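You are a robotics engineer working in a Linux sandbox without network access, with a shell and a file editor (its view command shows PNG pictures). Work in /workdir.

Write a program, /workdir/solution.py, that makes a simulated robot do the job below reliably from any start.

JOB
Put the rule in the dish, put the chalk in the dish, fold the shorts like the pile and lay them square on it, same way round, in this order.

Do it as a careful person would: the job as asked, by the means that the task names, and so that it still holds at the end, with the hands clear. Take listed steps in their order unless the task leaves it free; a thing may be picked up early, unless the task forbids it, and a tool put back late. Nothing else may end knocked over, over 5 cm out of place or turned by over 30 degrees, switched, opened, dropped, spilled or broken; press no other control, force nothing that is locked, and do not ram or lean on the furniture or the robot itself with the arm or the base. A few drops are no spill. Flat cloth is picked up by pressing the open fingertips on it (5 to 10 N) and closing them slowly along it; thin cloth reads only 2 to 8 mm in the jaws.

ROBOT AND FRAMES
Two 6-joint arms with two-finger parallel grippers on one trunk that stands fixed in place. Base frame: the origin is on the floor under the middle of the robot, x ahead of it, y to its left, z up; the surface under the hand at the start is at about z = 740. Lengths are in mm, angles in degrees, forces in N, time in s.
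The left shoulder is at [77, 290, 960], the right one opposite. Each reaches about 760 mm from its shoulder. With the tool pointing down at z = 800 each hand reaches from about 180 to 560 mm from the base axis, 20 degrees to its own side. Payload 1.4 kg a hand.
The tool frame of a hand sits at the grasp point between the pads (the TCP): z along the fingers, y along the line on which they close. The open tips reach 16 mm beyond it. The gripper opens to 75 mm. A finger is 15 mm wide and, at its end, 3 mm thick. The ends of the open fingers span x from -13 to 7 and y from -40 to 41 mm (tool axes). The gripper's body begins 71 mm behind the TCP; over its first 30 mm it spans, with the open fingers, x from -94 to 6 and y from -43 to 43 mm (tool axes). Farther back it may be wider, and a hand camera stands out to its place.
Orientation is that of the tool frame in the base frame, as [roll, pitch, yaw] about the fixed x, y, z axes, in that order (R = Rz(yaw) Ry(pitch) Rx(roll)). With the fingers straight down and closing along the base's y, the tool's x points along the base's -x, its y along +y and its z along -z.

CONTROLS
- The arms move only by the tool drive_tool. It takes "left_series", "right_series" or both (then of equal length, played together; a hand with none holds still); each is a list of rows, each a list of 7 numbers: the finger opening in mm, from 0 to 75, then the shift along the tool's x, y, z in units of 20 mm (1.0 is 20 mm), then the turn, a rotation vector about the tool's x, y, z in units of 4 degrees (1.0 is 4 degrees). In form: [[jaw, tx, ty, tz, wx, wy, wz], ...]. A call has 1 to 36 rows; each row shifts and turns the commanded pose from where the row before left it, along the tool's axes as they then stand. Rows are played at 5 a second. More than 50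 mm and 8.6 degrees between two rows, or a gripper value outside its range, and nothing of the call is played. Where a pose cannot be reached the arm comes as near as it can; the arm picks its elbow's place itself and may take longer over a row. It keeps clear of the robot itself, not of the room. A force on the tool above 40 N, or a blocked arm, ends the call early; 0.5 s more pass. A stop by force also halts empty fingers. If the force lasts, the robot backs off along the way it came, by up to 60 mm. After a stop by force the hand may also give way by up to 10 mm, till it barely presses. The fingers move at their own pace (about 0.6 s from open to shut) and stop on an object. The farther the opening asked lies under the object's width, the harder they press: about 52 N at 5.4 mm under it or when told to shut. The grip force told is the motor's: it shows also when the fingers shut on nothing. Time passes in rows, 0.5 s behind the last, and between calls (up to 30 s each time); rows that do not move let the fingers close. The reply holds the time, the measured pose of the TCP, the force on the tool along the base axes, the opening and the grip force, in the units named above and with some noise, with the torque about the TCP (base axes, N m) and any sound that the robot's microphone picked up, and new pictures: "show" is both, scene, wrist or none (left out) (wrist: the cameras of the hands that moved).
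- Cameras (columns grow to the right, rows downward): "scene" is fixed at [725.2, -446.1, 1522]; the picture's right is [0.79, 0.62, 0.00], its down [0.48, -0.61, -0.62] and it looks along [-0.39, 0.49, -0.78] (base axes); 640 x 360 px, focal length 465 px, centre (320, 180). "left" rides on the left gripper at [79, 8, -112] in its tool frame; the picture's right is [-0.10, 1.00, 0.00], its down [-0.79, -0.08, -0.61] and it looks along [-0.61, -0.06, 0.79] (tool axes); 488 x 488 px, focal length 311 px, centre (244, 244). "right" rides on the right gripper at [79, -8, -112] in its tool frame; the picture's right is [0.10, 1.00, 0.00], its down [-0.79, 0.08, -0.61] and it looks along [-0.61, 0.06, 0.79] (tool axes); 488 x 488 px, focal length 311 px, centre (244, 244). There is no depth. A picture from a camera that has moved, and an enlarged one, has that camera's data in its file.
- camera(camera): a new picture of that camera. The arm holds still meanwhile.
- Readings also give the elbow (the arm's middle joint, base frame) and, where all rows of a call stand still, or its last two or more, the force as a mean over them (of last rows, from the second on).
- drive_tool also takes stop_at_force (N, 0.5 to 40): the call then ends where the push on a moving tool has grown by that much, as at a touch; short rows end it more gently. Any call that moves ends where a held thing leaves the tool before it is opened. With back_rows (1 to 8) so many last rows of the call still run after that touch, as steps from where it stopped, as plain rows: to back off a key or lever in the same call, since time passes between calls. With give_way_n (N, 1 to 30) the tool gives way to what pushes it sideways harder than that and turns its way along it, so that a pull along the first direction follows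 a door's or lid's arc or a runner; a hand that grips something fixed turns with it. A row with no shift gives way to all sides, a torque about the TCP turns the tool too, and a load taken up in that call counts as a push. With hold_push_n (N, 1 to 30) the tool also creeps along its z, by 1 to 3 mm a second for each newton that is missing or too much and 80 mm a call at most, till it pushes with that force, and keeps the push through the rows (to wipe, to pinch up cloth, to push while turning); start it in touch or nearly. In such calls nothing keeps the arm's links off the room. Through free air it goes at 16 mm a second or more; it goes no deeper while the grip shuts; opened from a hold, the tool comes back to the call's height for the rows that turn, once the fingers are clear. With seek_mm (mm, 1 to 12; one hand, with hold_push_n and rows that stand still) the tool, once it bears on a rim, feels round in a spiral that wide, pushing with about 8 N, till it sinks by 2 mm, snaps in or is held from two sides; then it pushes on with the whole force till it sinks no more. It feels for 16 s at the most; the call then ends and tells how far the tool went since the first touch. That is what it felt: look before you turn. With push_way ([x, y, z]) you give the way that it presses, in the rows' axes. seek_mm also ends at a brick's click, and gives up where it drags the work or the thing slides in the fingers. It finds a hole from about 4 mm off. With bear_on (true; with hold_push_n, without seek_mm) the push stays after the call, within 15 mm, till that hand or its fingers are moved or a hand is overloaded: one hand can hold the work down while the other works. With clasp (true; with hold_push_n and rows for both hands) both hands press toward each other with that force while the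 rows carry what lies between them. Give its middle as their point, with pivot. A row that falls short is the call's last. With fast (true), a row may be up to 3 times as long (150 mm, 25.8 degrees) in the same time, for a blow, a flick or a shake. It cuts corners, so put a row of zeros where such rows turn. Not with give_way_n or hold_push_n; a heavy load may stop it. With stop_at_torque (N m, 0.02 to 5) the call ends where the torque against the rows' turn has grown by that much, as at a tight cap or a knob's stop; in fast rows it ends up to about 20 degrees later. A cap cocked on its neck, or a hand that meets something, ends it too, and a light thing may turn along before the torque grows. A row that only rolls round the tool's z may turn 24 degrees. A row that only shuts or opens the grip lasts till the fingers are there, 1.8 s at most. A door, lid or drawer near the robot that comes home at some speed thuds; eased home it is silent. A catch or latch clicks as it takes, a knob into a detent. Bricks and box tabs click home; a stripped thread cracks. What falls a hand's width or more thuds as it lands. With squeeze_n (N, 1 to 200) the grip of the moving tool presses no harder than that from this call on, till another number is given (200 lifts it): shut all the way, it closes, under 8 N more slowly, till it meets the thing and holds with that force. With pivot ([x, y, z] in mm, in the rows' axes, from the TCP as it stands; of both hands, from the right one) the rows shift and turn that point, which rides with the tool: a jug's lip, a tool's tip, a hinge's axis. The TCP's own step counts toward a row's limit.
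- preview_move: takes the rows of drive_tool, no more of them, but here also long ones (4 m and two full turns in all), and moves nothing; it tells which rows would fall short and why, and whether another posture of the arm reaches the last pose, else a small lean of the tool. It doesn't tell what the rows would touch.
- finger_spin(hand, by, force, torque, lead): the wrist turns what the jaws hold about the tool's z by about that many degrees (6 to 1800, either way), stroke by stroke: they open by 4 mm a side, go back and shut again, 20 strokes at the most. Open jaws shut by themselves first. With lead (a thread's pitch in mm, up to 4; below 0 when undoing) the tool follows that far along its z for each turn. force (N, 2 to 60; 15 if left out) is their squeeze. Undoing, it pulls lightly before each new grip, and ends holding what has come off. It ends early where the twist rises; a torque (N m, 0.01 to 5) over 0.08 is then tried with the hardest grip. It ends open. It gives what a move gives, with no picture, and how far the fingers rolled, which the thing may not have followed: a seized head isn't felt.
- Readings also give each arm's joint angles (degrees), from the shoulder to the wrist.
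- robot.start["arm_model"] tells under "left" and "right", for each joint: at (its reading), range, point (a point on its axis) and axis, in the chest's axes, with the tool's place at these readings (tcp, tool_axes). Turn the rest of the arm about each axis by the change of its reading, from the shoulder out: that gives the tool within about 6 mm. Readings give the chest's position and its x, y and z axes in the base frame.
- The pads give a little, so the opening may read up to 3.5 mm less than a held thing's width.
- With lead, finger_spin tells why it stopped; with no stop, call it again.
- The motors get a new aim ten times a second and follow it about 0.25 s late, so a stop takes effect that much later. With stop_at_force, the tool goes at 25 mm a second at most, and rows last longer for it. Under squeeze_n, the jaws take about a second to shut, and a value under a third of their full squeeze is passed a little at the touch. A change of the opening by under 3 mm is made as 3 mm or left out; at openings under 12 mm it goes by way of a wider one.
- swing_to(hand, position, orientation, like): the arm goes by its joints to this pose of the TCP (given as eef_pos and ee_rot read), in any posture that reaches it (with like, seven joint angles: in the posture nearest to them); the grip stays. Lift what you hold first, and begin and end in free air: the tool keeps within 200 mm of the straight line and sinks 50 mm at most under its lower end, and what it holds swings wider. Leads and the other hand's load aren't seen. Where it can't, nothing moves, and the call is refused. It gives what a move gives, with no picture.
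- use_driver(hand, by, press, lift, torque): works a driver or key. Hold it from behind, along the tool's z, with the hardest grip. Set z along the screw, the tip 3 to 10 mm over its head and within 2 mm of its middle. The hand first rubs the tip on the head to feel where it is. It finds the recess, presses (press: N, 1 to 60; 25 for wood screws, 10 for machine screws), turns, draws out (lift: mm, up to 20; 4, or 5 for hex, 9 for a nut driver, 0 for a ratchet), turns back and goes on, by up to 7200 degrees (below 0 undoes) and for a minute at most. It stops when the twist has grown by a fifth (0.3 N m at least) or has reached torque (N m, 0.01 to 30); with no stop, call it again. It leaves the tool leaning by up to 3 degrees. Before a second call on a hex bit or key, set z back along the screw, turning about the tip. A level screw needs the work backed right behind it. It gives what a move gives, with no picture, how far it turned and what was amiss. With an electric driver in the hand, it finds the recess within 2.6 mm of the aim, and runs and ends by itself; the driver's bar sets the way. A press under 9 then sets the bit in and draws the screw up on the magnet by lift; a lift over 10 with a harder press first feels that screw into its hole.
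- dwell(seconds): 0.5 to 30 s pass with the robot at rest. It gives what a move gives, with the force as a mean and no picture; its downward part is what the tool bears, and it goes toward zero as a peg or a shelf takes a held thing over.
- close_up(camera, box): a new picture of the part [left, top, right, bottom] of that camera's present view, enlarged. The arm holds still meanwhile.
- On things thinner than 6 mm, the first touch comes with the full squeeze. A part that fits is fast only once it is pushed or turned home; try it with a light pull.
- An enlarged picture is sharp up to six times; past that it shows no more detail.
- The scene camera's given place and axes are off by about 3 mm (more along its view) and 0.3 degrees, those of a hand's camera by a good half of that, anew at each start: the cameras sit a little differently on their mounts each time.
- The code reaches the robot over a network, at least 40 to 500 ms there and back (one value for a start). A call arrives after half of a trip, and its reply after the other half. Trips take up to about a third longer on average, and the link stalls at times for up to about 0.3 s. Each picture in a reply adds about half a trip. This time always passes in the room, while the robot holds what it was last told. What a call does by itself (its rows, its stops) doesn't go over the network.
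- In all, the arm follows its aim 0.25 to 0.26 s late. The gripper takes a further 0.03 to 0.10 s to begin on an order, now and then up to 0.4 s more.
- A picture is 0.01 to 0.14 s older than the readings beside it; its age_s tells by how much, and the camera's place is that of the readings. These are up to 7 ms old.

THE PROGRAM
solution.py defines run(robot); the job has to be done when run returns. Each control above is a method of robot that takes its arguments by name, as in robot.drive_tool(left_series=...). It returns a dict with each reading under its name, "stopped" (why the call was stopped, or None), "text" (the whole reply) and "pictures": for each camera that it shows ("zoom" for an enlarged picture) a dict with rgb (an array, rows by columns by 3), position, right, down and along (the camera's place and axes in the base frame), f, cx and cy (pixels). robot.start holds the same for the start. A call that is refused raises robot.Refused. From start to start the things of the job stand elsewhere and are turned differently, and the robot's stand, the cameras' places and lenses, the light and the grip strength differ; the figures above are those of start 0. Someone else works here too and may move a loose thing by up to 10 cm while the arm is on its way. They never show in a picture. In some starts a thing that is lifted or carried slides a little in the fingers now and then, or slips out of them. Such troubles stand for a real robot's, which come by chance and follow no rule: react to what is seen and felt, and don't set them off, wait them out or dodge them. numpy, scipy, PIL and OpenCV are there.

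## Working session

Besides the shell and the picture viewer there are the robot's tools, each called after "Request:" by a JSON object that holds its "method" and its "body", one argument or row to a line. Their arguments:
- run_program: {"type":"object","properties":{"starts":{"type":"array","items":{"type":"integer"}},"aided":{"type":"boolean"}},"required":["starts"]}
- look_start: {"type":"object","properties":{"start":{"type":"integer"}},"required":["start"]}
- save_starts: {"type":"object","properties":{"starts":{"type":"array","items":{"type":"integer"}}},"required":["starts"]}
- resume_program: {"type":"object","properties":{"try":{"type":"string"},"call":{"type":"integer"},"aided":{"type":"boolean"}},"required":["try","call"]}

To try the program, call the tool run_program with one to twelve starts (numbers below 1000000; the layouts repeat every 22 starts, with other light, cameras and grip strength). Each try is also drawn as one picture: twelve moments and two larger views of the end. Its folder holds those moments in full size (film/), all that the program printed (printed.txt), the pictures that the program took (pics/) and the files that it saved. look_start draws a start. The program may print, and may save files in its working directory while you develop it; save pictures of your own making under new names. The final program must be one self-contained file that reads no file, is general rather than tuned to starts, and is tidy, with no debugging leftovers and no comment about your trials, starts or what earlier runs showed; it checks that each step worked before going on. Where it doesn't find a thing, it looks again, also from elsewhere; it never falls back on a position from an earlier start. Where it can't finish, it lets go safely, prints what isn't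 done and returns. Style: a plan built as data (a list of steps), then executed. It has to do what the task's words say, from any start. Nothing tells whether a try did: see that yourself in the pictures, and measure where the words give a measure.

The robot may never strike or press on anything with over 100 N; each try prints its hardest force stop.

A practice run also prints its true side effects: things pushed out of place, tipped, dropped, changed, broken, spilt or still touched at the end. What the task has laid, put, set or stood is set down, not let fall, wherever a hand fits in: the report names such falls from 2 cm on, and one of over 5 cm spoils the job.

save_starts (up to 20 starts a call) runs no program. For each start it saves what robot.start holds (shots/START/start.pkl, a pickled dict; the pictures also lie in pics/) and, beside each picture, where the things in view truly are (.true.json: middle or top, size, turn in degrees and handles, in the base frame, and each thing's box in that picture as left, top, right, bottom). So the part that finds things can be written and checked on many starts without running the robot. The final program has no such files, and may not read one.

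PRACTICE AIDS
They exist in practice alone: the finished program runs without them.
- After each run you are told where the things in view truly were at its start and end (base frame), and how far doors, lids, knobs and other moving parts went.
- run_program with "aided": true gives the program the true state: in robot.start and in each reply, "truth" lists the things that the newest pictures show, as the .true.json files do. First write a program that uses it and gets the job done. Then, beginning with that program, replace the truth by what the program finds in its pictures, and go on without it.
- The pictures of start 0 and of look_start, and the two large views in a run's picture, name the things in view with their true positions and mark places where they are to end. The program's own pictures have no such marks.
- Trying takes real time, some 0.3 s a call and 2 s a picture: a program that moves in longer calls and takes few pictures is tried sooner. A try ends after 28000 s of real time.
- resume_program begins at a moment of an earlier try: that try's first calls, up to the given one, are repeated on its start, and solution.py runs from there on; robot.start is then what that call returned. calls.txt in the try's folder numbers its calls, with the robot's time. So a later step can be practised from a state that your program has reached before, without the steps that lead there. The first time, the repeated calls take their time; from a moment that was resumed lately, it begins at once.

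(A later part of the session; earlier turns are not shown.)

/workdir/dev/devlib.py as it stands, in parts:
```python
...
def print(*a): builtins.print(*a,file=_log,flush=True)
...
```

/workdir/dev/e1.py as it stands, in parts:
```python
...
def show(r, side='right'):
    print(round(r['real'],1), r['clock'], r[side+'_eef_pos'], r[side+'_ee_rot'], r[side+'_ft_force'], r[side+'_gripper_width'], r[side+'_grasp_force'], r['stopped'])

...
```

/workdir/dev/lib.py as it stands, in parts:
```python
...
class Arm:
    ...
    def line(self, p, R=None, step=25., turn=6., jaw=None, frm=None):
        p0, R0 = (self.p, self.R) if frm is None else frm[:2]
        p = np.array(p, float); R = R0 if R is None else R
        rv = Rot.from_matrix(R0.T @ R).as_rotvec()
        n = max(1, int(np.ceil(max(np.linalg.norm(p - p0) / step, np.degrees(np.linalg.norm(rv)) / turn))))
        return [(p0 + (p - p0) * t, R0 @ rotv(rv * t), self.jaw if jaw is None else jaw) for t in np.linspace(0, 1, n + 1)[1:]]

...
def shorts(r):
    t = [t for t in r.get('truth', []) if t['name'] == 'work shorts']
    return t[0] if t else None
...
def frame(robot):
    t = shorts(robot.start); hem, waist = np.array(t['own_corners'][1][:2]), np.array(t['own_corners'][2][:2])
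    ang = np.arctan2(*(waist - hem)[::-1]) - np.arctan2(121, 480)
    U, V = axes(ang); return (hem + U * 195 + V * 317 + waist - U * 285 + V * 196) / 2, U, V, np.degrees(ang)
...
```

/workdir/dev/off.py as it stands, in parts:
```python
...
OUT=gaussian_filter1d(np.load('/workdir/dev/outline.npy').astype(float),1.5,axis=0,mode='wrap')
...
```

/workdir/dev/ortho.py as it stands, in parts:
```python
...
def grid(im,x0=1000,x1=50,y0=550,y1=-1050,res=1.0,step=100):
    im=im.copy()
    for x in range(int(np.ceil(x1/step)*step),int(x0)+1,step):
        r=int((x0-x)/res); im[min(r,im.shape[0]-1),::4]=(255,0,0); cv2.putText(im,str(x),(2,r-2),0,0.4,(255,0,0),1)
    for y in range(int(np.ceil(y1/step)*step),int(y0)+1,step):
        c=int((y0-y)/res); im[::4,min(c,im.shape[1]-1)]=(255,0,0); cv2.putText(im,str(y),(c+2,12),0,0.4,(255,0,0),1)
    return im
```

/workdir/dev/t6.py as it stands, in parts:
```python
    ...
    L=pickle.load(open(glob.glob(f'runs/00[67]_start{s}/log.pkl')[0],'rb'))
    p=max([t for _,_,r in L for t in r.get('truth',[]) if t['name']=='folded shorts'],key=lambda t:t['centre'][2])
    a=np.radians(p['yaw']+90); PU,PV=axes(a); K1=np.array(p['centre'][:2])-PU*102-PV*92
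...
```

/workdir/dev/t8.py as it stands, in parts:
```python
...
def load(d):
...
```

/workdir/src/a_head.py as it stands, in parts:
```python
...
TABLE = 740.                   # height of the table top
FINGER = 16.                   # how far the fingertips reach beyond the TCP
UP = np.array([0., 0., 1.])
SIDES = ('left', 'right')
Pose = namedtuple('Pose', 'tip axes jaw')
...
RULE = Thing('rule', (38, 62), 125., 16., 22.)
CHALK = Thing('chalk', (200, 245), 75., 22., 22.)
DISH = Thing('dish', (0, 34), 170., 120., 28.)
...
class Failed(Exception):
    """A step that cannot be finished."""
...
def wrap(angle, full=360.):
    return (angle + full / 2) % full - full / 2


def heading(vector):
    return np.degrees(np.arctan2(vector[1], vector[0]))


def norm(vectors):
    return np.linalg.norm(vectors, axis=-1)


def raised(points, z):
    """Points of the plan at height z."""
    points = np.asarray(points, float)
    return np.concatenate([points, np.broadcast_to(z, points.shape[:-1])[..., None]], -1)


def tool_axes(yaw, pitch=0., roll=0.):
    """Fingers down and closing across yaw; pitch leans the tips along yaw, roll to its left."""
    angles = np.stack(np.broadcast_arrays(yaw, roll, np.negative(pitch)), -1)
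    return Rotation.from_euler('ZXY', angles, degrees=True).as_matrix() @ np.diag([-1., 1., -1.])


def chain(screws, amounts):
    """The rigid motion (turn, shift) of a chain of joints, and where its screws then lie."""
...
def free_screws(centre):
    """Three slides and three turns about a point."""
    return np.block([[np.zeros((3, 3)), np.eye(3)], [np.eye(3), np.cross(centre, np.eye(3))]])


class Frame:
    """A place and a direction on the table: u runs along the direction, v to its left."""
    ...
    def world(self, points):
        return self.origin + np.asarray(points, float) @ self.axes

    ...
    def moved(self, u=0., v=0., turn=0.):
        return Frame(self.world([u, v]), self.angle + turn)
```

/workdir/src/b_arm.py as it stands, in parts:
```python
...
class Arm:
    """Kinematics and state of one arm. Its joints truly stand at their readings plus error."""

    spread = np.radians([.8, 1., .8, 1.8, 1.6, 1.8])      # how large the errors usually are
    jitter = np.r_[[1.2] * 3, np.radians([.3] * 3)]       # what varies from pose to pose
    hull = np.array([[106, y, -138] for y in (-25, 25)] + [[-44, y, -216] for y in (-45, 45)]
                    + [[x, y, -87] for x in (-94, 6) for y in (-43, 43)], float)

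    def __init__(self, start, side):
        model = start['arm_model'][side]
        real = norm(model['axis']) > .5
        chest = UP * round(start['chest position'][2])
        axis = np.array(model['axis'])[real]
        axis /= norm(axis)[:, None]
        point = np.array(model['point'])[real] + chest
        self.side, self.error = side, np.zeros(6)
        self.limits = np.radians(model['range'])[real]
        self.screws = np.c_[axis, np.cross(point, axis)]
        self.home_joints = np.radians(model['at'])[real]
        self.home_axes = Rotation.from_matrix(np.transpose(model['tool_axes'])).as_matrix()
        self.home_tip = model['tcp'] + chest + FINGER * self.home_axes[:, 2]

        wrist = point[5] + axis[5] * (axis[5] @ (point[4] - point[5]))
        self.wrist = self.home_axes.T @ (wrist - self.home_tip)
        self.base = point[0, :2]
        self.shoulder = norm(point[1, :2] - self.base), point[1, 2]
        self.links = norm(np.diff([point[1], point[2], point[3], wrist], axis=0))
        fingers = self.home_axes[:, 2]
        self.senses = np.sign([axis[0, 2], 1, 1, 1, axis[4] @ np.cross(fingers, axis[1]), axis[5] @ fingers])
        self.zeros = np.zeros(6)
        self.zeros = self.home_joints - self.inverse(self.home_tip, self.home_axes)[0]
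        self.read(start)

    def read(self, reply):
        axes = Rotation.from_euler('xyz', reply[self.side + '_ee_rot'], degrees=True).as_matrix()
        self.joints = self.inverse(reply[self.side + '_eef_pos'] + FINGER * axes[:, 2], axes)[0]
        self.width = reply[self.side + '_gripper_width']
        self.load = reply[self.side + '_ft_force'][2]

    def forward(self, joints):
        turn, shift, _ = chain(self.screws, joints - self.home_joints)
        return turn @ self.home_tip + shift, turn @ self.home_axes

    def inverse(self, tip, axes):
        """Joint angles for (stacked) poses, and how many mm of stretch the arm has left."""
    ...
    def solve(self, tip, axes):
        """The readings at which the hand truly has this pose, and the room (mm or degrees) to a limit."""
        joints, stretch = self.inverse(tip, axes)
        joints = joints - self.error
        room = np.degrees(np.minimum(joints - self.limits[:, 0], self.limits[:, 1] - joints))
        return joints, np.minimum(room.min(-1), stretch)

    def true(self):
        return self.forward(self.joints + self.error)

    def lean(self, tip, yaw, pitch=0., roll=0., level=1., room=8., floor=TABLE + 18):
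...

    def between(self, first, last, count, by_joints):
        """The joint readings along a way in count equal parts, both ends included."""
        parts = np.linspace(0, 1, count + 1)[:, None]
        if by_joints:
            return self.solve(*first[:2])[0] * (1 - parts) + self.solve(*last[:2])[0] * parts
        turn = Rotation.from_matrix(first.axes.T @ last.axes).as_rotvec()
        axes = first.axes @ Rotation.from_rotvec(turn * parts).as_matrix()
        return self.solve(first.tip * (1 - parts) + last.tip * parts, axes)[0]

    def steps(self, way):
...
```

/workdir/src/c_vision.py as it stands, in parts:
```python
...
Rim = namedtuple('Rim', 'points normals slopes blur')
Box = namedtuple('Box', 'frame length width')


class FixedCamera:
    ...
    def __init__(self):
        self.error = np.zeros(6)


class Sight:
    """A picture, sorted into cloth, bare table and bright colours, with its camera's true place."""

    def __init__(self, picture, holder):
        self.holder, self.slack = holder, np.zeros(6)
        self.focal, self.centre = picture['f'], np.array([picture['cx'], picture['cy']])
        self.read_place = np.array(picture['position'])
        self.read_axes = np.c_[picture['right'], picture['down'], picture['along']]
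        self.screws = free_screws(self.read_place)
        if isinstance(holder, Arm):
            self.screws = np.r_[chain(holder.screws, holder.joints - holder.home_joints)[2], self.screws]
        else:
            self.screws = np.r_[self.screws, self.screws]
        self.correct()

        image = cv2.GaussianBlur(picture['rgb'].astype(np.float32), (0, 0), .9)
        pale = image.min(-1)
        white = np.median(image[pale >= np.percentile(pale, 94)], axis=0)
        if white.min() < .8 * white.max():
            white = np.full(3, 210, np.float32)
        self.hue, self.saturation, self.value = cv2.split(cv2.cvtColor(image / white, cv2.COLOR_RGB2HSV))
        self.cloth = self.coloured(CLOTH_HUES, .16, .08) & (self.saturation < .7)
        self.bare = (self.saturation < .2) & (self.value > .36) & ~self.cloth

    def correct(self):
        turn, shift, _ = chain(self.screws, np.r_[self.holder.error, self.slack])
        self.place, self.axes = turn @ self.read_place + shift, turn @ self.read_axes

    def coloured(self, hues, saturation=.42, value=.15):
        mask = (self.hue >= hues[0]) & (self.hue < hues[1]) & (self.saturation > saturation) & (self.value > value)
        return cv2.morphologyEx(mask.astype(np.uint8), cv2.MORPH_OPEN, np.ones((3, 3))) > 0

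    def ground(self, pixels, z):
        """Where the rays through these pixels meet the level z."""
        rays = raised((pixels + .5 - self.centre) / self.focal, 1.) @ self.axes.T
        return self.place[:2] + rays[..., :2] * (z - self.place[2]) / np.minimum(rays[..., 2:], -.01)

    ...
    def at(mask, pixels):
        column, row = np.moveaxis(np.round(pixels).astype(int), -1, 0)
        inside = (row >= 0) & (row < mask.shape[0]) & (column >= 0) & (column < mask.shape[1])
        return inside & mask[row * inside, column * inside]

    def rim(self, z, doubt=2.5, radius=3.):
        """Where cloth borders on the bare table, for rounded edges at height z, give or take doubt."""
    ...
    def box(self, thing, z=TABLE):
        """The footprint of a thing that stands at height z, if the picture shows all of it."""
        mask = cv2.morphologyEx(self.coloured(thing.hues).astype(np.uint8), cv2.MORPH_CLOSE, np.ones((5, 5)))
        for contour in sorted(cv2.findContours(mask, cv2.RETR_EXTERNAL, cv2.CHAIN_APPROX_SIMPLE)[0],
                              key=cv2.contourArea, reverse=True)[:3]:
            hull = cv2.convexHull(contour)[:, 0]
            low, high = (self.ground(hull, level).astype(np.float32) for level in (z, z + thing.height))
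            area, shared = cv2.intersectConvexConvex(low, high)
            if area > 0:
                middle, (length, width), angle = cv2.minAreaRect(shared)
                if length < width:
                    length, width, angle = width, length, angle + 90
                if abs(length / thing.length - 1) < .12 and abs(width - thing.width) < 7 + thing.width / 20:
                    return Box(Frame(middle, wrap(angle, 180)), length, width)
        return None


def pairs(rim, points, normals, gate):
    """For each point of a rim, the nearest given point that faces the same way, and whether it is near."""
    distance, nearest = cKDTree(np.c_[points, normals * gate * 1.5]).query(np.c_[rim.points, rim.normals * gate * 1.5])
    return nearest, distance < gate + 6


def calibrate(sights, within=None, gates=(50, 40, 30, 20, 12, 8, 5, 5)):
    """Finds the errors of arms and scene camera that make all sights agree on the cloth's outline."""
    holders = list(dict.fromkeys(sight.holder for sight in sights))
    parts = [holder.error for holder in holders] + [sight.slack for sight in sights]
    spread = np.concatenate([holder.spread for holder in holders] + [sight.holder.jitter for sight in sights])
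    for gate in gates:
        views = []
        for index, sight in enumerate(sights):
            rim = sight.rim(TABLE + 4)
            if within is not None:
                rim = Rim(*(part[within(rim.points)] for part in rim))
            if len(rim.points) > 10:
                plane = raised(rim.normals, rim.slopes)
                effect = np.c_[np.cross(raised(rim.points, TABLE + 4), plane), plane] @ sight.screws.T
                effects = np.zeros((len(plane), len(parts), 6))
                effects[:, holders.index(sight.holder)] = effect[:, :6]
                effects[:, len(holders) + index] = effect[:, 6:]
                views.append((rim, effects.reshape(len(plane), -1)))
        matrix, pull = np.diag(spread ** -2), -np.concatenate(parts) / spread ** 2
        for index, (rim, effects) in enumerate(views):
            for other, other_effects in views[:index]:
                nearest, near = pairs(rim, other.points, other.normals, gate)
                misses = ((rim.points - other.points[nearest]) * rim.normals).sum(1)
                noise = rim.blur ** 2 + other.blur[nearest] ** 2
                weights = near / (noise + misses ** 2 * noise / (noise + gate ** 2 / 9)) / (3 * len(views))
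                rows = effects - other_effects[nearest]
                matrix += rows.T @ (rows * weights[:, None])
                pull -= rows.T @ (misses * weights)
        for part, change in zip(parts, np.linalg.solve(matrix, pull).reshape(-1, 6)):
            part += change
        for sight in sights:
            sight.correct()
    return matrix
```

```bash
cd /workdir; python3 - <<'E'
s=open('src/b_arm.py').read()
s=s.replace('''    """Kinematics and state of one arm. Its joints truly stand at their readings plus error."""

    spread = np.radians([.8, 1., .8, 1.8, 1.6, 1.8])      # how large the errors usually are
    jitter = np.r_[[1.2] * 3, np.radians([.3] * 3)]       # what varies from pose to pose
''','''    """Kinematics and state of one arm.

    Its error is what the readings leave out: a shift and turn of its foot, an offset of each
    joint, and a shift and turn of its camera. The joints also sag under the hand's weight.
    """

    spread = np.r_[7, 4, 2, np.radians([.4, 1.2, .6, .1, 1.2, .3, 2, 1.7, 2]), [1.5] * 3, np.radians([.2] * 3)]
    jitter = np.r_[[.8] * 3, np.radians([.12] * 3)]
    softness = np.radians([0, .23, -.32, .96, .79, 1.74]) / 300      # per mm of lever
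''')
s=s.replace("self.side, self.error = side, np.zeros(6)","self.side, self.error = side, np.zeros(18)")
s=s.replace("        self.screws = np.c_[axis, np.cross(point, axis)]\n","        self.foot, self.screws = free_screws(point[0]), np.c_[axis, np.cross(point, axis)]\n")
s=s.replace('''        joints, stretch = self.inverse(tip, axes)
        joints = joints - self.error
''','''        turn, shift, _ = chain(self.foot, self.error[:6])
        joints, stretch = self.inverse((tip - shift) @ turn, turn.T @ axes)
        joints = joints - self.error[6:12]
''')
s=s.replace('''    def true(self):
        return self.forward(self.joints + self.error)
''','''    def sag(self, joints):
        turn, shift, screws = chain(self.screws, joints - self.home_joints)
        return -self.softness * (np.cross(screws[:, :3], turn @ self.home_tip + shift) + screws[:, 3:])[:, 2]

    def true(self):
        turn, shift, _ = chain(self.foot, self.error[:6])
        tip, axes = self.forward(self.joints + self.error[6:12] + self.sag(self.joints))
        return turn @ tip + shift, turn @ axes

    def camera_chain(self, place):
        """The screws through which the error moves the camera as it now stands, and their sag."""
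        turn, shift, screws = chain(self.screws, self.joints - self.home_joints)
        axes = (turn @ self.home_axes).T
        mount = np.block([[np.zeros((3, 3)), axes], [axes, np.cross(place, axes)]])
        return np.r_[self.foot, screws, mount], np.r_[np.zeros(6), self.sag(self.joints), np.zeros(6)]
''')
s=s.replace('''            return self.solve(*first[:2])[0] * (1 - parts) + self.solve(*last[:2])[0] * parts
        turn = Rotation.from_matrix(first.axes.T @ last.axes).as_rotvec()
        axes = first.axes @ Rotation.from_rotvec(turn * parts).as_matrix()
        return self.solve(first.tip * (1 - parts) + last.tip * parts, axes)[0]
''','''            way = self.solve(*first[:2])[0] * (1 - parts) + self.solve(*last[:2])[0] * parts
        else:
            turn = Rotation.from_matrix(first.axes.T @ last.axes).as_rotvec()
            axes = first.axes @ Rotation.from_rotvec(turn * parts).as_matrix()
            way = self.solve(first.tip * (1 - parts) + last.tip * parts, axes)[0]
        return way - self.sag(way[0]) * (1 - parts) - self.sag(way[-1]) * parts
''')
open('src/b_arm.py','w').write(s)
s=open('src/c_vision.py').read()
s=s.replace('''        self.error = np.zeros(6)

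''','''        self.error = np.zeros(6)

    def camera_chain(self, place):
        return free_screws(place), np.zeros(6)

''',1)
s=s.replace('''        self.screws = free_screws(self.read_place)
        if isinstance(holder, Arm):
            self.screws = np.r_[chain(holder.screws, holder.joints - holder.home_joints)[2], self.screws]
        else:
            self.screws = np.r_[self.screws, self.screws]
''','''        screws, self.sag = holder.camera_chain(self.read_place)
        self.screws = np.r_[screws, free_screws(self.read_place)]
''')
s=s.replace("np.r_[self.holder.error, self.slack]","np.r_[self.holder.error + self.sag, self.slack]")
s=s.replace('''    for gate in gates:
        views = []''','''    columns = np.split(np.arange(len(spread)), np.cumsum([len(part) for part in parts])[:-1])
    for gate in gates:
        views = []''')
s=s.replace('''                effect = np.c_[np.cross(raised(rim.points, TABLE + 4), plane), plane] @ sight.screws.T
                effects = np.zeros((len(plane), len(parts), 6))
                effects[:, holders.index(sight.holder)] = effect[:, :6]
                effects[:, len(holders) + index] = effect[:, 6:]
                views.append((rim, effects.reshape(len(plane), -1)))
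''','''                own = np.r_[columns[holders.index(sight.holder)], columns[len(holders) + index]]
                effects = np.zeros((len(plane), len(spread)))
                effects[:, own] = np.c_[np.cross(raised(rim.points, TABLE + 4), plane), plane] @ sight.screws.T
                views.append((rim, effects))
''')
s=s.replace('''        for part, change in zip(parts, np.linalg.solve(matrix, pull).reshape(-1, 6)):
            part += change
''','''        change = np.linalg.solve(matrix, pull)
        for part, own in zip(parts, columns):
            part += change[own]
''')
open('src/c_vision.py','w').write(s)
E
cat > /tmp/t.py <<'E'
exec(open('dev/t8.py').read().split("if __name__")[0])
WORK={'left':[((300,50,745),(-5,-10,0)),((315,-260,755),(-5,-5,-50)),((460,-80,750),(-92,32,0)),((640,150,745),(0,30,0)),((300,180,750),(-90,0,0))],
 'right':[((650,-60,745),(-5,38,0)),((665,-230,755),(-5,35,40)),((440,-285,750),(-92,12,0)),((380,-850,800),(-81,12,55))]}
def tips(arms,ref):
    out=[]
    for s in SIDES:
        for t,a in WORK[s]:
            arms[s].joints=ref[s].solve(np.array(t,float),tool_axes(*a))[0]; ref[s].joints=arms[s].joints
            (p,R),(p0,R0)=arms[s].true(),ref[s].true(); out.append(np.r_[p-p0,Rotation.from_matrix(R@R0.T).as_rotvec(degrees=True)])
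    return np.array(out)
if __name__=='__main__':
  for d in sorted(glob.glob('runs/027_*')):
    L,ref,scene,S,T=load(d); tree=cKDTree(OUT); t=time.time()
    calibrate(S); t=time.time()-t; e0=ref['right'].error.copy();  calibrate(S,lambda p:tree.query(p)[0]<15,(8,5,5))
    out=[]
    for th in (RULE,CHALK,DISH):
        E=[]
        for s in S:
            if s.holder is ref['left']:
                s.slack[:]=0; s.correct(); b=s.box(th)
                if b: E.append([*(b.frame.origin-T[th.name]['centre'][:2]),b.length,b.width])
        out.append(f'{th.name} {len(E)} {np.mean(E,0) if E else 0} sd {np.std(E,0)[:2] if E else 0}')
    print(d,round(t,1),np.degrees(ref['right'].error[6:12]),np.degrees(ref['right'].error-e0)[6:12],*out)
    L,arms,scene,S,T=load(d); sub=[s for s in S if s.cam in SIDES][::3]+[s for s in S if s.cam=='scene'][:1]
    calibrate(sub); calibrate(sub,lambda p:tree.query(p)[0]<15,(8,5,5)); E=tips(arms,ref); print(E[:,:3].T, abs(E[:,3:]).max(0))
E
cp /tmp/t.py dev/t10.py; OMP_NUM_THREADS=1 python3 /tmp/t.py
```

```text
runs/027_start0 9.1 [-0.   0.4 -0.3  1.1 -0.1  1.1] [-0. -0. -0.  0. -0. -0.] rule 0 0 sd 0 chalk 2 [ 6.  -1.7 68.7 17.6] sd [0.4 1.4] dish 6 [  2.6   0.2 169.3 120.1] sd [0.9 2.5]
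[[-1.9 -2.3 -2.1 -1.7 -1.9 -2.  -2.3 -2.3 -2.2]
 [-0.3 -0.6 -0.3  0.  -0.2 -0.6 -0.6 -0.6 -0.7]
 [-0.7 -0.9 -0.4  0.8 -0.3 -0.5 -0.4 -0.2 -0.2]] [0.2 0.3 0.1]
runs/027_start1 8.5 [ 0.   1.   0.   0.8  1.4 -0.6] [ 0.  0. -0.  0.  0. -0.] rule 4 [  1.2  -1.4 123.4  15.9] sd [0.7 1.6] chalk 2 [ 4.3 -1.8 68.4 16.7] sd [0.6 1.4] dish 5 [-171.7 -272.7  170.   121.5] sd [347.7 541.6]
[[-4.7 -4.3 -4.5 -4.8 -4.9 -3.8 -3.7 -3.7 -3.9]
 [ 1.4  1.2  1.9  2.9  1.5  1.   0.8  0.9  0.6]
 [-0.1  0.2 -0.   0.4  0.2  0.6  0.5  0.5  1. ]] [0.1 0.1 0.3]
runs/027_start15 9.1 [-0.   1.2  0.   1.4 -0.3  3.2] [ 0.  0. -0.  0.  0.  0.] rule 0 0 sd 0 chalk 14 [ 4.5 -2.3 69.3 18.2] sd [1.9 1.9] dish 4 [  2.3  -0.2 169.1 118.8] sd [1.2 1.6]
[[-1.5 -1.  -1.2 -1.6 -1.8 -1.2 -0.9 -1.  -0.8]
 [ 1.1  0.9  1.5  2.3  1.2  2.5  2.2  2.1  1.4]
 [-0.5 -0.3 -0.5 -0.2 -0.3  0.6  0.4  0.4  1.4]] [0.3 0.2 0.2]
runs/027_start16 8.2 [ 0.   0.8 -0.   3.4  1.1 -0.8] [-0.  0. -0. -0.  0. -0.] rule 4 [  0.4  -5.9 117.7  15.4] sd [2.4 3.4] chalk 1 [ 3.3 -7.  70.  14.5] sd [0. 0.] dish 5 [  1.   -3.1 169.5 120.1] sd [1.3 0.8]
[[-2.8 -2.9 -2.6 -2.4 -2.8 -3.7 -4.2 -4.2 -5.5]
 [ 0.4  0.4  0.4  0.8  0.4  0.2  0.1  0.6  0.5]
 [-0.3 -0.6 -0.7 -0.2 -0.   0.2 -0.1  0.2 -1.3]] [0.2 0.1 0.1]
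runs/027_start2 8.1 [-0.   1.  -0.   0.6 -2.7 -3.5] [-0.  0. -0.  0.  0. -0.] rule 3 [  5.   -0.6 119.1  16.8] sd [1.3 2.2] chalk 1 [ 4.   1.1 68.  16.9] sd [0. 0.] dish 3 [  2.9   0.7 169.1 119.2] sd [0.3 2.3]
[[-2.9 -2.7 -2.8 -2.9 -3.  -2.6 -2.6 -2.5 -2.1]
 [ 0.7  0.5  0.9  1.2  0.8  0.6  0.5  0.3  0.1]
 [-0.  -0.4 -0.1  0.6  0.3 -0.9 -0.7 -0.5  0.3]] [0.2 0.1 0.1]
runs/027_start20 9.4 [0.  0.8 0.  0.7 3.9 0.1] [-0. -0. -0.  0. -0. -0.] rule 7 [ -2.2  -2.6 122.4  13.9] sd [1.  1.5] chalk 2 [-2.2 -3.  68.9 17.2] sd [1.8 1.4] dish 6 [ -2.6  -2.4 169.  118. ] sd [0.7 2. ]
[[-0.3 -0.6 -0.3  0.1 -0.4  1.   0.4  0.3 -2.2]
 [-0.  -0.  -0.1  0.1  0.1 -2.3 -2.5 -1.5 -1.4]
 [ 0.  -0.3  0.3  1.7  0.7 -0.1  0.  -0.1  0.6]] [0.1 0.3 0.2]
runs/027_start21 7.7 [-0.   0.8 -0.2 -4.2 -1.2  1.3] [ 0.  0. -0.  0.  0. -0.] rule 8 [ -0.9  -2.7 123.3  16.6] sd [1.6 3. ] chalk 1 [-0.8 -1.1 67.  20.4] sd [0. 0.] dish 5 [ -0.9   0.4 169.6 121.4] sd [1.  2.1]
[[-0.2  0.3  0.2 -0.1 -0.4  1.8  1.8  2.1  3.4]
 [ 1.4  1.4  1.9  2.9  1.5  0.8  1.3  0.9  1.4]
 [-0.1 -0.5 -0.1  1.1  0.4 -2.3 -1.8 -1.5 -2.2]] [0.3 0.2 0.2]
runs/027_start4 7.9 [-0.   1.  -0.   0.2 -0.2 -1.7] [ 0.  0. -0.  0.  0. -0.] rule 0 0 sd 0 chalk 8 [ 0.6 -3.5 67.9 17.6] sd [2.8 2.3] dish 5 [  1.2  -3.  166.2 120.1] sd [2.2 2.8]
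[[-3.1 -2.1 -2.6 -3.5 -3.4 -2.3 -2.5 -2.5 -2.7]
 [ 2.8  2.7  3.4  4.4  2.7  2.2  2.2  2.3  2.3]
 [ 0.5 -0.4  0.3  1.4  0.9 -0.3 -0.3 -0.1 -0.3]] [0.3 0.1 0.2]
```

```bash
cd /workdir; python3 - <<'E'
s=open('src/b_arm.py').read()
s=s.replace('''    def between(self''','''    def aim(self, target, place):
        """A pose in free air whose camera looks at target from as near to place as can be."""
        target, place = np.asarray(target, float), np.asarray(place, float)
        yaws, pitches, rolls, scales = (grid.ravel() for grid in np.meshgrid(
            np.arange(-180, 180, 10.), np.arange(-45, 46, 7.5), np.arange(-45, 46, 7.5), [.7, .85, 1.]))
        axes = tool_axes(yaws, pitches, rolls)
        cameras = target - axes @ self.gaze * (norm(place - target) * scales)[:, None]
        tips = cameras - axes @ self.camera
        joints, room = self.solve(tips, axes)
        free = (room > 10) & (tips[:, 2] > TABLE + 110) & (np.minimum(tips, cameras)[:, 0] > 210)
        if not free.any():
            raise Failed(f'the {self.side} hand cannot look at {target.round()}')
        best = np.where(free, norm(cameras - place) + 12 * norm(joints - self.joints), np.inf).argmin()
        return Pose(tips[best], axes[best], 75.)

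    def between(self''')
s=s.replace('''    hull = ''','''    camera, gaze = np.array([79., 0., -128.]), np.array([-.39, 0., .92])      # from the tips, tool axes
    hull = ''')
s=s.replace('''        self.read(start)
''','''        self.read(start)
        self.command = self.joints
''')
open('src/b_arm.py','w').write(s)

s=open('src/c_vision.py').read()
s=s.replace('''                if abs(length / thing.length - 1) < .12 and abs(width - thing.width) < 7 + thing.width / 20:
                    return Box(Frame(middle, wrap(angle, 180)), length, width)
        return None
''','''                if (-14 < length - thing.length < 10 and abs(width - thing.width) < 9
                        and (WORKSPACE[0] < middle).all() and (middle < WORKSPACE[1]).all()):
                    return Frame(middle, wrap(angle, 180))
        return None

    def agrees(self, thing, frame):
        """Whether the picture shows no bare table where the thing is thought to stand, and it nowhere else."""
        half = np.array([thing.length, thing.width]) / 2
        inner = frame.world(np.mgrid[-1:1:15j, -1:1:15j].reshape(2, -1).T * (half - 8))
        pixels = np.argwhere(self.coloured(thing.hues))[::7, ::-1]
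        beyond = np.min([(np.abs(frame.local(self.ground(pixels, z))) - half).max(1)
                         for z in (TABLE, TABLE + thing.height / 2, TABLE + thing.height)], axis=0)
        return (len(pixels) > 50 and ((beyond > 9) & (beyond < 120)).mean() < .02
                and self.at(self.bare, self.pixels(raised(inner, TABLE + thing.height))).mean() < .03)
''')
s=s.replace("Box = namedtuple('Box', 'frame length width')\n","")
s=s.replace('''"""The footprint of a thing that stands at height z, if the picture shows all of it."""''','''"""The frame of a thing that stands at height z, if the picture shows all of it."""''')
s=s.replace("    return matrix\n","")
s+='''def patches(sights, z=TABLE + 4, cell=2.):
    """The outlines of the patches of cloth that the sights show at height z, the largest first."""
    plan = np.stack(np.meshgrid(*(np.arange(low, high, cell) for low, high in WORKSPACE.T)), -1)
    points, votes = raised(plan, z), 0.
    for sight in sights:
        pixels = sight.pixels(points)
        sharpness = (sight.focal * (sight.place[2] - z) / norm(points - sight.place) ** 2) ** 2
        votes += sharpness * (sight.at(sight.cloth, pixels) * 1. - sight.at(sight.bare, pixels))
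    mask = cv2.morphologyEx((votes > 0).astype(np.uint8), cv2.MORPH_OPEN, np.ones((5, 5)))
    contours = sorted(cv2.findContours(mask, cv2.RETR_EXTERNAL, cv2.CHAIN_APPROX_NONE)[0], key=cv2.contourArea)
    return [WORKSPACE[0] + cell * gaussian_filter1d(contour[:, 0].astype(float), 1.5, axis=0, mode='wrap')
            for contour in contours[::-1] if cv2.contourArea(contour) * cell ** 2 > 15000]


def outward(outline):
    """The outward normals of a closed outline."""
    normals = (np.roll(outline, -3, 0) - np.roll(outline, 3, 0))[:, ::-1] * [-1, 1]
    return normals / norm(normals)[:, None] * np.sign((normals * (outline - outline.mean(0))).sum())


def straight(first, last):
    """The points of a straight edge and its normals, which point to its left."""
    points = np.linspace(first, last, int(norm(np.subtract(last, first)) / 2) + 2)
    return points, np.tile(Frame(first, heading(points[1] - points[0])).v, (len(points), 1))


def track(sights, frame, edges, z, doubt=2.5, rise=1., least_slope=-3., gates=(40, 28, 20, 14, 10, 7, 5)):
    """Moves a frame till its edges (points, normals) lie on the rims of cloth that the sights show.

    The edges lie at height z, all of them give or take rise, each one give or take doubt.
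    Returns the frame and how unsure its u, v and angle still are.
    """
    points, normals = (np.vstack(part) for part in zip(*edges))
    rim = Rim(*(np.concatenate(part) for part in zip(*(sight.rim(z, doubt) for sight in sights))))
    rim = Rim(*(part[rim.slopes > least_slope] for part in rim))
    lift, prior = 0., np.diag([40. ** -2, 40. ** -2, 10. ** -2, rise ** -2])
    for gate in gates:
        seen = rim._replace(points=frame.local(rim.points - lift * rim.slopes[:, None] * rim.normals),
                            normals=rim.normals @ frame.axes.T)
        nearest, near = pairs(seen, points, normals, gate)
        on, facing = points[nearest], normals[nearest]
        misses = ((seen.points - on) * facing).sum(1)
        weights = near / (rim.blur ** 2 + misses ** 2 * rim.blur ** 2 / (rim.blur ** 2 + gate ** 2 / 9)) / 10
        rows = np.c_[facing, np.radians(on[:, 0] * facing[:, 1] - on[:, 1] * facing[:, 0]), rim.slopes]
        unsure = np.linalg.inv(prior + rows.T @ (rows * weights[:, None]))
        change = unsure @ (rows.T @ (misses * weights) - prior[3] * lift)
        frame, lift = frame.moved(*change[:3]), lift + change[3]
    return frame, np.sqrt(np.diag(unsure))[:3], z + lift


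class Shorts:
    """The shape of shorts that lie open, in a frame at the crotch with u toward the waist."""

    def __init__(self, outline):
        tree, middle = cKDTree(outline), outline.mean(0)

        def lopsided(guess):
            frame = Frame(middle, guess[0]).moved(v=guess[1])
            return np.minimum(tree.query(frame.world(frame.local(outline[::4]) * [1, -1]))[0], 20).mean()

        first = min(((angle, 0.) for angle in range(-90, 90, 3)), key=lopsided)
        fit = minimize(lopsided, first, method='Nelder-Mead', options=dict(initial_simplex=first + 3 * np.eye(3, 2)))
        frame = Frame(middle, fit.x[0]).moved(v=fit.x[1])
        local = frame.local(outline)
        self.frame = frame.moved(u=local[np.abs(local[:, 1]) < 4, 0].min())
        self.points = self.frame.local(outline)
        self.normals = outward(self.points)
        self.waist = np.median(self.points[(self.normals[:, 0] > .9) & (np.abs(self.points[:, 1]) < 150), 0])
        self.width = np.abs(self.points[:, 1]).max()
        seam = self.points[(self.normals[:, 1] > .6) & (self.points[:, 1] > self.width / 2)]
        self.seam = seam[np.argsort(seam[:, 0])]
        self.hem = self.seam[0, 0]
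        if fit.fun > 6 or self.hem > -80 or abs(self.frame.angle) > 35:
            raise Failed('the shorts do not lie open and flat with their legs toward the robot')

    def side(self, u):
        """How far the left side seam lies from the middle line."""
        return np.interp(u, *self.seam.T)

    def right_half(self):
        keep = self.points[:, 1] < -25
        return self.points[keep], self.normals[keep]


'''
open('src/c_vision.py','w').write(s)
s=open('src/a_head.py').read()
s=s.replace("FINGER = 16.","WORKSPACE = np.array([[120., -1100.], [960., 520.]])\nFINGER = 16.")
open('src/a_head.py','w').write(s)
E
cat > /tmp/t.py <<'E'
exec(open('dev/t8.py').read().split("if __name__")[0])
for n in range(22):
    L,arms,scene,S,T=load(glob.glob(f'runs/00[67]_start{n}')[0])
    S=[s for s in S if s.cam!='zoom']; sc=[s for s in S if s.cam=='scene']; S=[s for s in S if s.cam!='scene']+sc[:1]
    calibrate(S); t=time.time(); P=patches(S); tree=cKDTree(P[0]); calibrate(S,lambda p:tree.query(p)[0]<15,(8,5,5)); P=patches(S)
    try: sh=Shorts(P[0])
    except Failed as e: print(n,e); continue
    o=np.array(T['work shorts']['centre'][:2])-[468,-260]
    pl=max([t for _,_,r in L for t in r.get('truth',[]) if t['name']=='folded shorts'],key=lambda t:t['centre'][2])
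    (c,(a,b),ang)=cv2.minAreaRect(P[1].astype('f4')); f=Frame(c,wrap(ang,90)); loc=f.local(P[1]); f=Frame(f.world(loc.max(0)),f.angle)
    f,sd,z=track([s for s in S if s.cam=='right'],f,[straight((-250,0),(-15,0)),straight((0,-15),(0,-170))],772.,rise=10,least_slope=.2)
    print(n,round(time.time()-t,1),sh.frame.origin-o,round(sh.frame.angle,1),np.array([sh.waist,sh.hem,sh.width,*sh.side([-135,12,215])]),len(P),'pile',f.world([-139,-158.5])-pl['centre'][:2],round(f.angle-pl['yaw']-90,1),sd,round(z))
E
OMP_NUM_THREADS=1 python3 /tmp/t.py
```

```text
0 0.9 [ 418.2 -255.8] -5.2 [ 290.3 -184.   315.6  312.7  284.8  220.6] 2 pile [-7.3 -1. ] -0.5 [9.1 6.6 1.9] 768
1 0.8 [ 413.6 -256.9] -4.9 [ 291.4 -184.3  317.3  314.1  285.7  221.6] 2 pile [-11.8  -3.2] -1.2 [3.3 1.6 0.5] 767
2 0.8 [ 418.  -254.9] -4.8 [ 285.4 -184.   315.5  311.9  283.2  217.8] 2 pile [-4.4  1.7] -0.6 [2.2 3.1 1.1] 763
3 0.8 [ 412.9 -259.4] -4.9 [ 288.  -187.2  314.1  311.1  282.   218.8] 2 pile [-18.5  -5.8] -0.9 [10.2 40.   2.2] 768
4 0.9 [ 413.7 -256. ] -4.9 [ 291.9 -184.3  316.7  313.2  286.3  221.9] 2 pile [-7.7 -1.1] -0.8 [4.1 4.2 1.5] 767
5 0.9 [ 423.6 -259.5] -5.1 [ 285.5 -183.   312.7  308.9  281.7  217.3] 2 pile [-4.1  0.6] -1.1 [3.  7.2 1.5] 762
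6 1.0 [ 422.  -255.4] -4.7 [ 286.1 -187.1  314.4  311.6  285.3  218.6] 2 pile [-3.8 -1.4] -1.0 [3.6 2.1 0.5] 766
7 the shorts do not lie open and flat with their legs toward the robot
8 1.0 [ 417.8 -258.1] -5.3 [ 288.  -185.   315.8  311.8  284.4  219.2] 2 pile [-6.9 -2.9] -1.5 [2.7 2.5 0.7] 762
9 0.9 [ 414.5 -257.6] -5.6 [ 288.1 -188.9  317.7  311.4  284.2  217.9] 2 pile [-15.7  -5.8] -1.2 [3.5 3.8 1.4] 766
10 0.9 [ 418.9 -257. ] -5.0 [ 288.2 -184.3  316.2  313.3  285.1  218.9] 2 pile [-7.3 -3.1] -1.1 [3.8 5.8 1.6] 766
11 0.9 [ 411.4 -258.8] -5.2 [ 288.9 -184.   316.8  310.3  284.   222. ] 2 pile [-19.4  -8.7] -0.4 [ 8.4 40.   1.2] 773
12 0.9 [ 414.1 -256.6] -4.8 [ 290.1 -189.8  315.9  313.6  285.   222.1] 2 pile [-22.7   1.4] -1.7 [7.9 3.1 0.7] 771
13 1.0 [ 415.9 -256.6] -5.0 [ 285.6 -187.1  316.5  312.1  284.8  219.6] 2 pile [-10.9  -4.4] -1.1 [2.8 1.7 0.5] 764
14 1.0 [ 424.9 -255. ] -5.2 [ 287.3 -196.7  314.7  310.3  284.8  219.4] 2 pile [-4.9  0.7] -1.0 [4.7 5.3 2.1] 768
15 0.9 [ 419.5 -255.1] -5.0 [ 286.9 -184.5  315.4  311.4  283.3  216.5] 2 pile [-4.8  3.1] -0.7 [2.5 4.8 1.3] 763
16 1.0 [ 417.9 -258.5] -5.1 [ 290.4 -183.9  316.8  313.3  284.9  220.7] 2 pile [-8.5 -5.7] -2.0 [4.2 2.8 0.7] 765
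17 0.9 [ 417.4 -261.5] -5.5 [ 289.  -192.7  313.4  282.   283.9  219.3] 2 pile [-21.7  -5.8] -1.8 [ 5.8 40.   1.5] 775
18 0.9 [ 416.6 -257. ] -5.2 [ 286.4 -186.9  316.7  312.7  284.9  219.4] 2 pile [-9.3 -2.1] -1.8 [2.4 3.8 0.8] 761
19 0.9 [ 419.8 -256. ] -4.9 [ 292.6 -182.9  318.9  313.6  286.1  224.1] 2 pile [-11.6  -4. ] -1.3 [10.5 40.   2. ] 772
20 0.9 [ 416.6 -261.2] -5.3 [ 288.9 -189.3  314.9  311.5  284.6  218.7] 2 pile [-11.8  -7.9] -1.1 [3.  4.7 1.8] 766
21 0.8 [ 418.6 -254.9] -4.8 [ 286.7 -187.2  315.5  312.3  285.   218.6] 2 pile [-0.9  5. ] -0.7 [2.5 5.  1.3] 763
```

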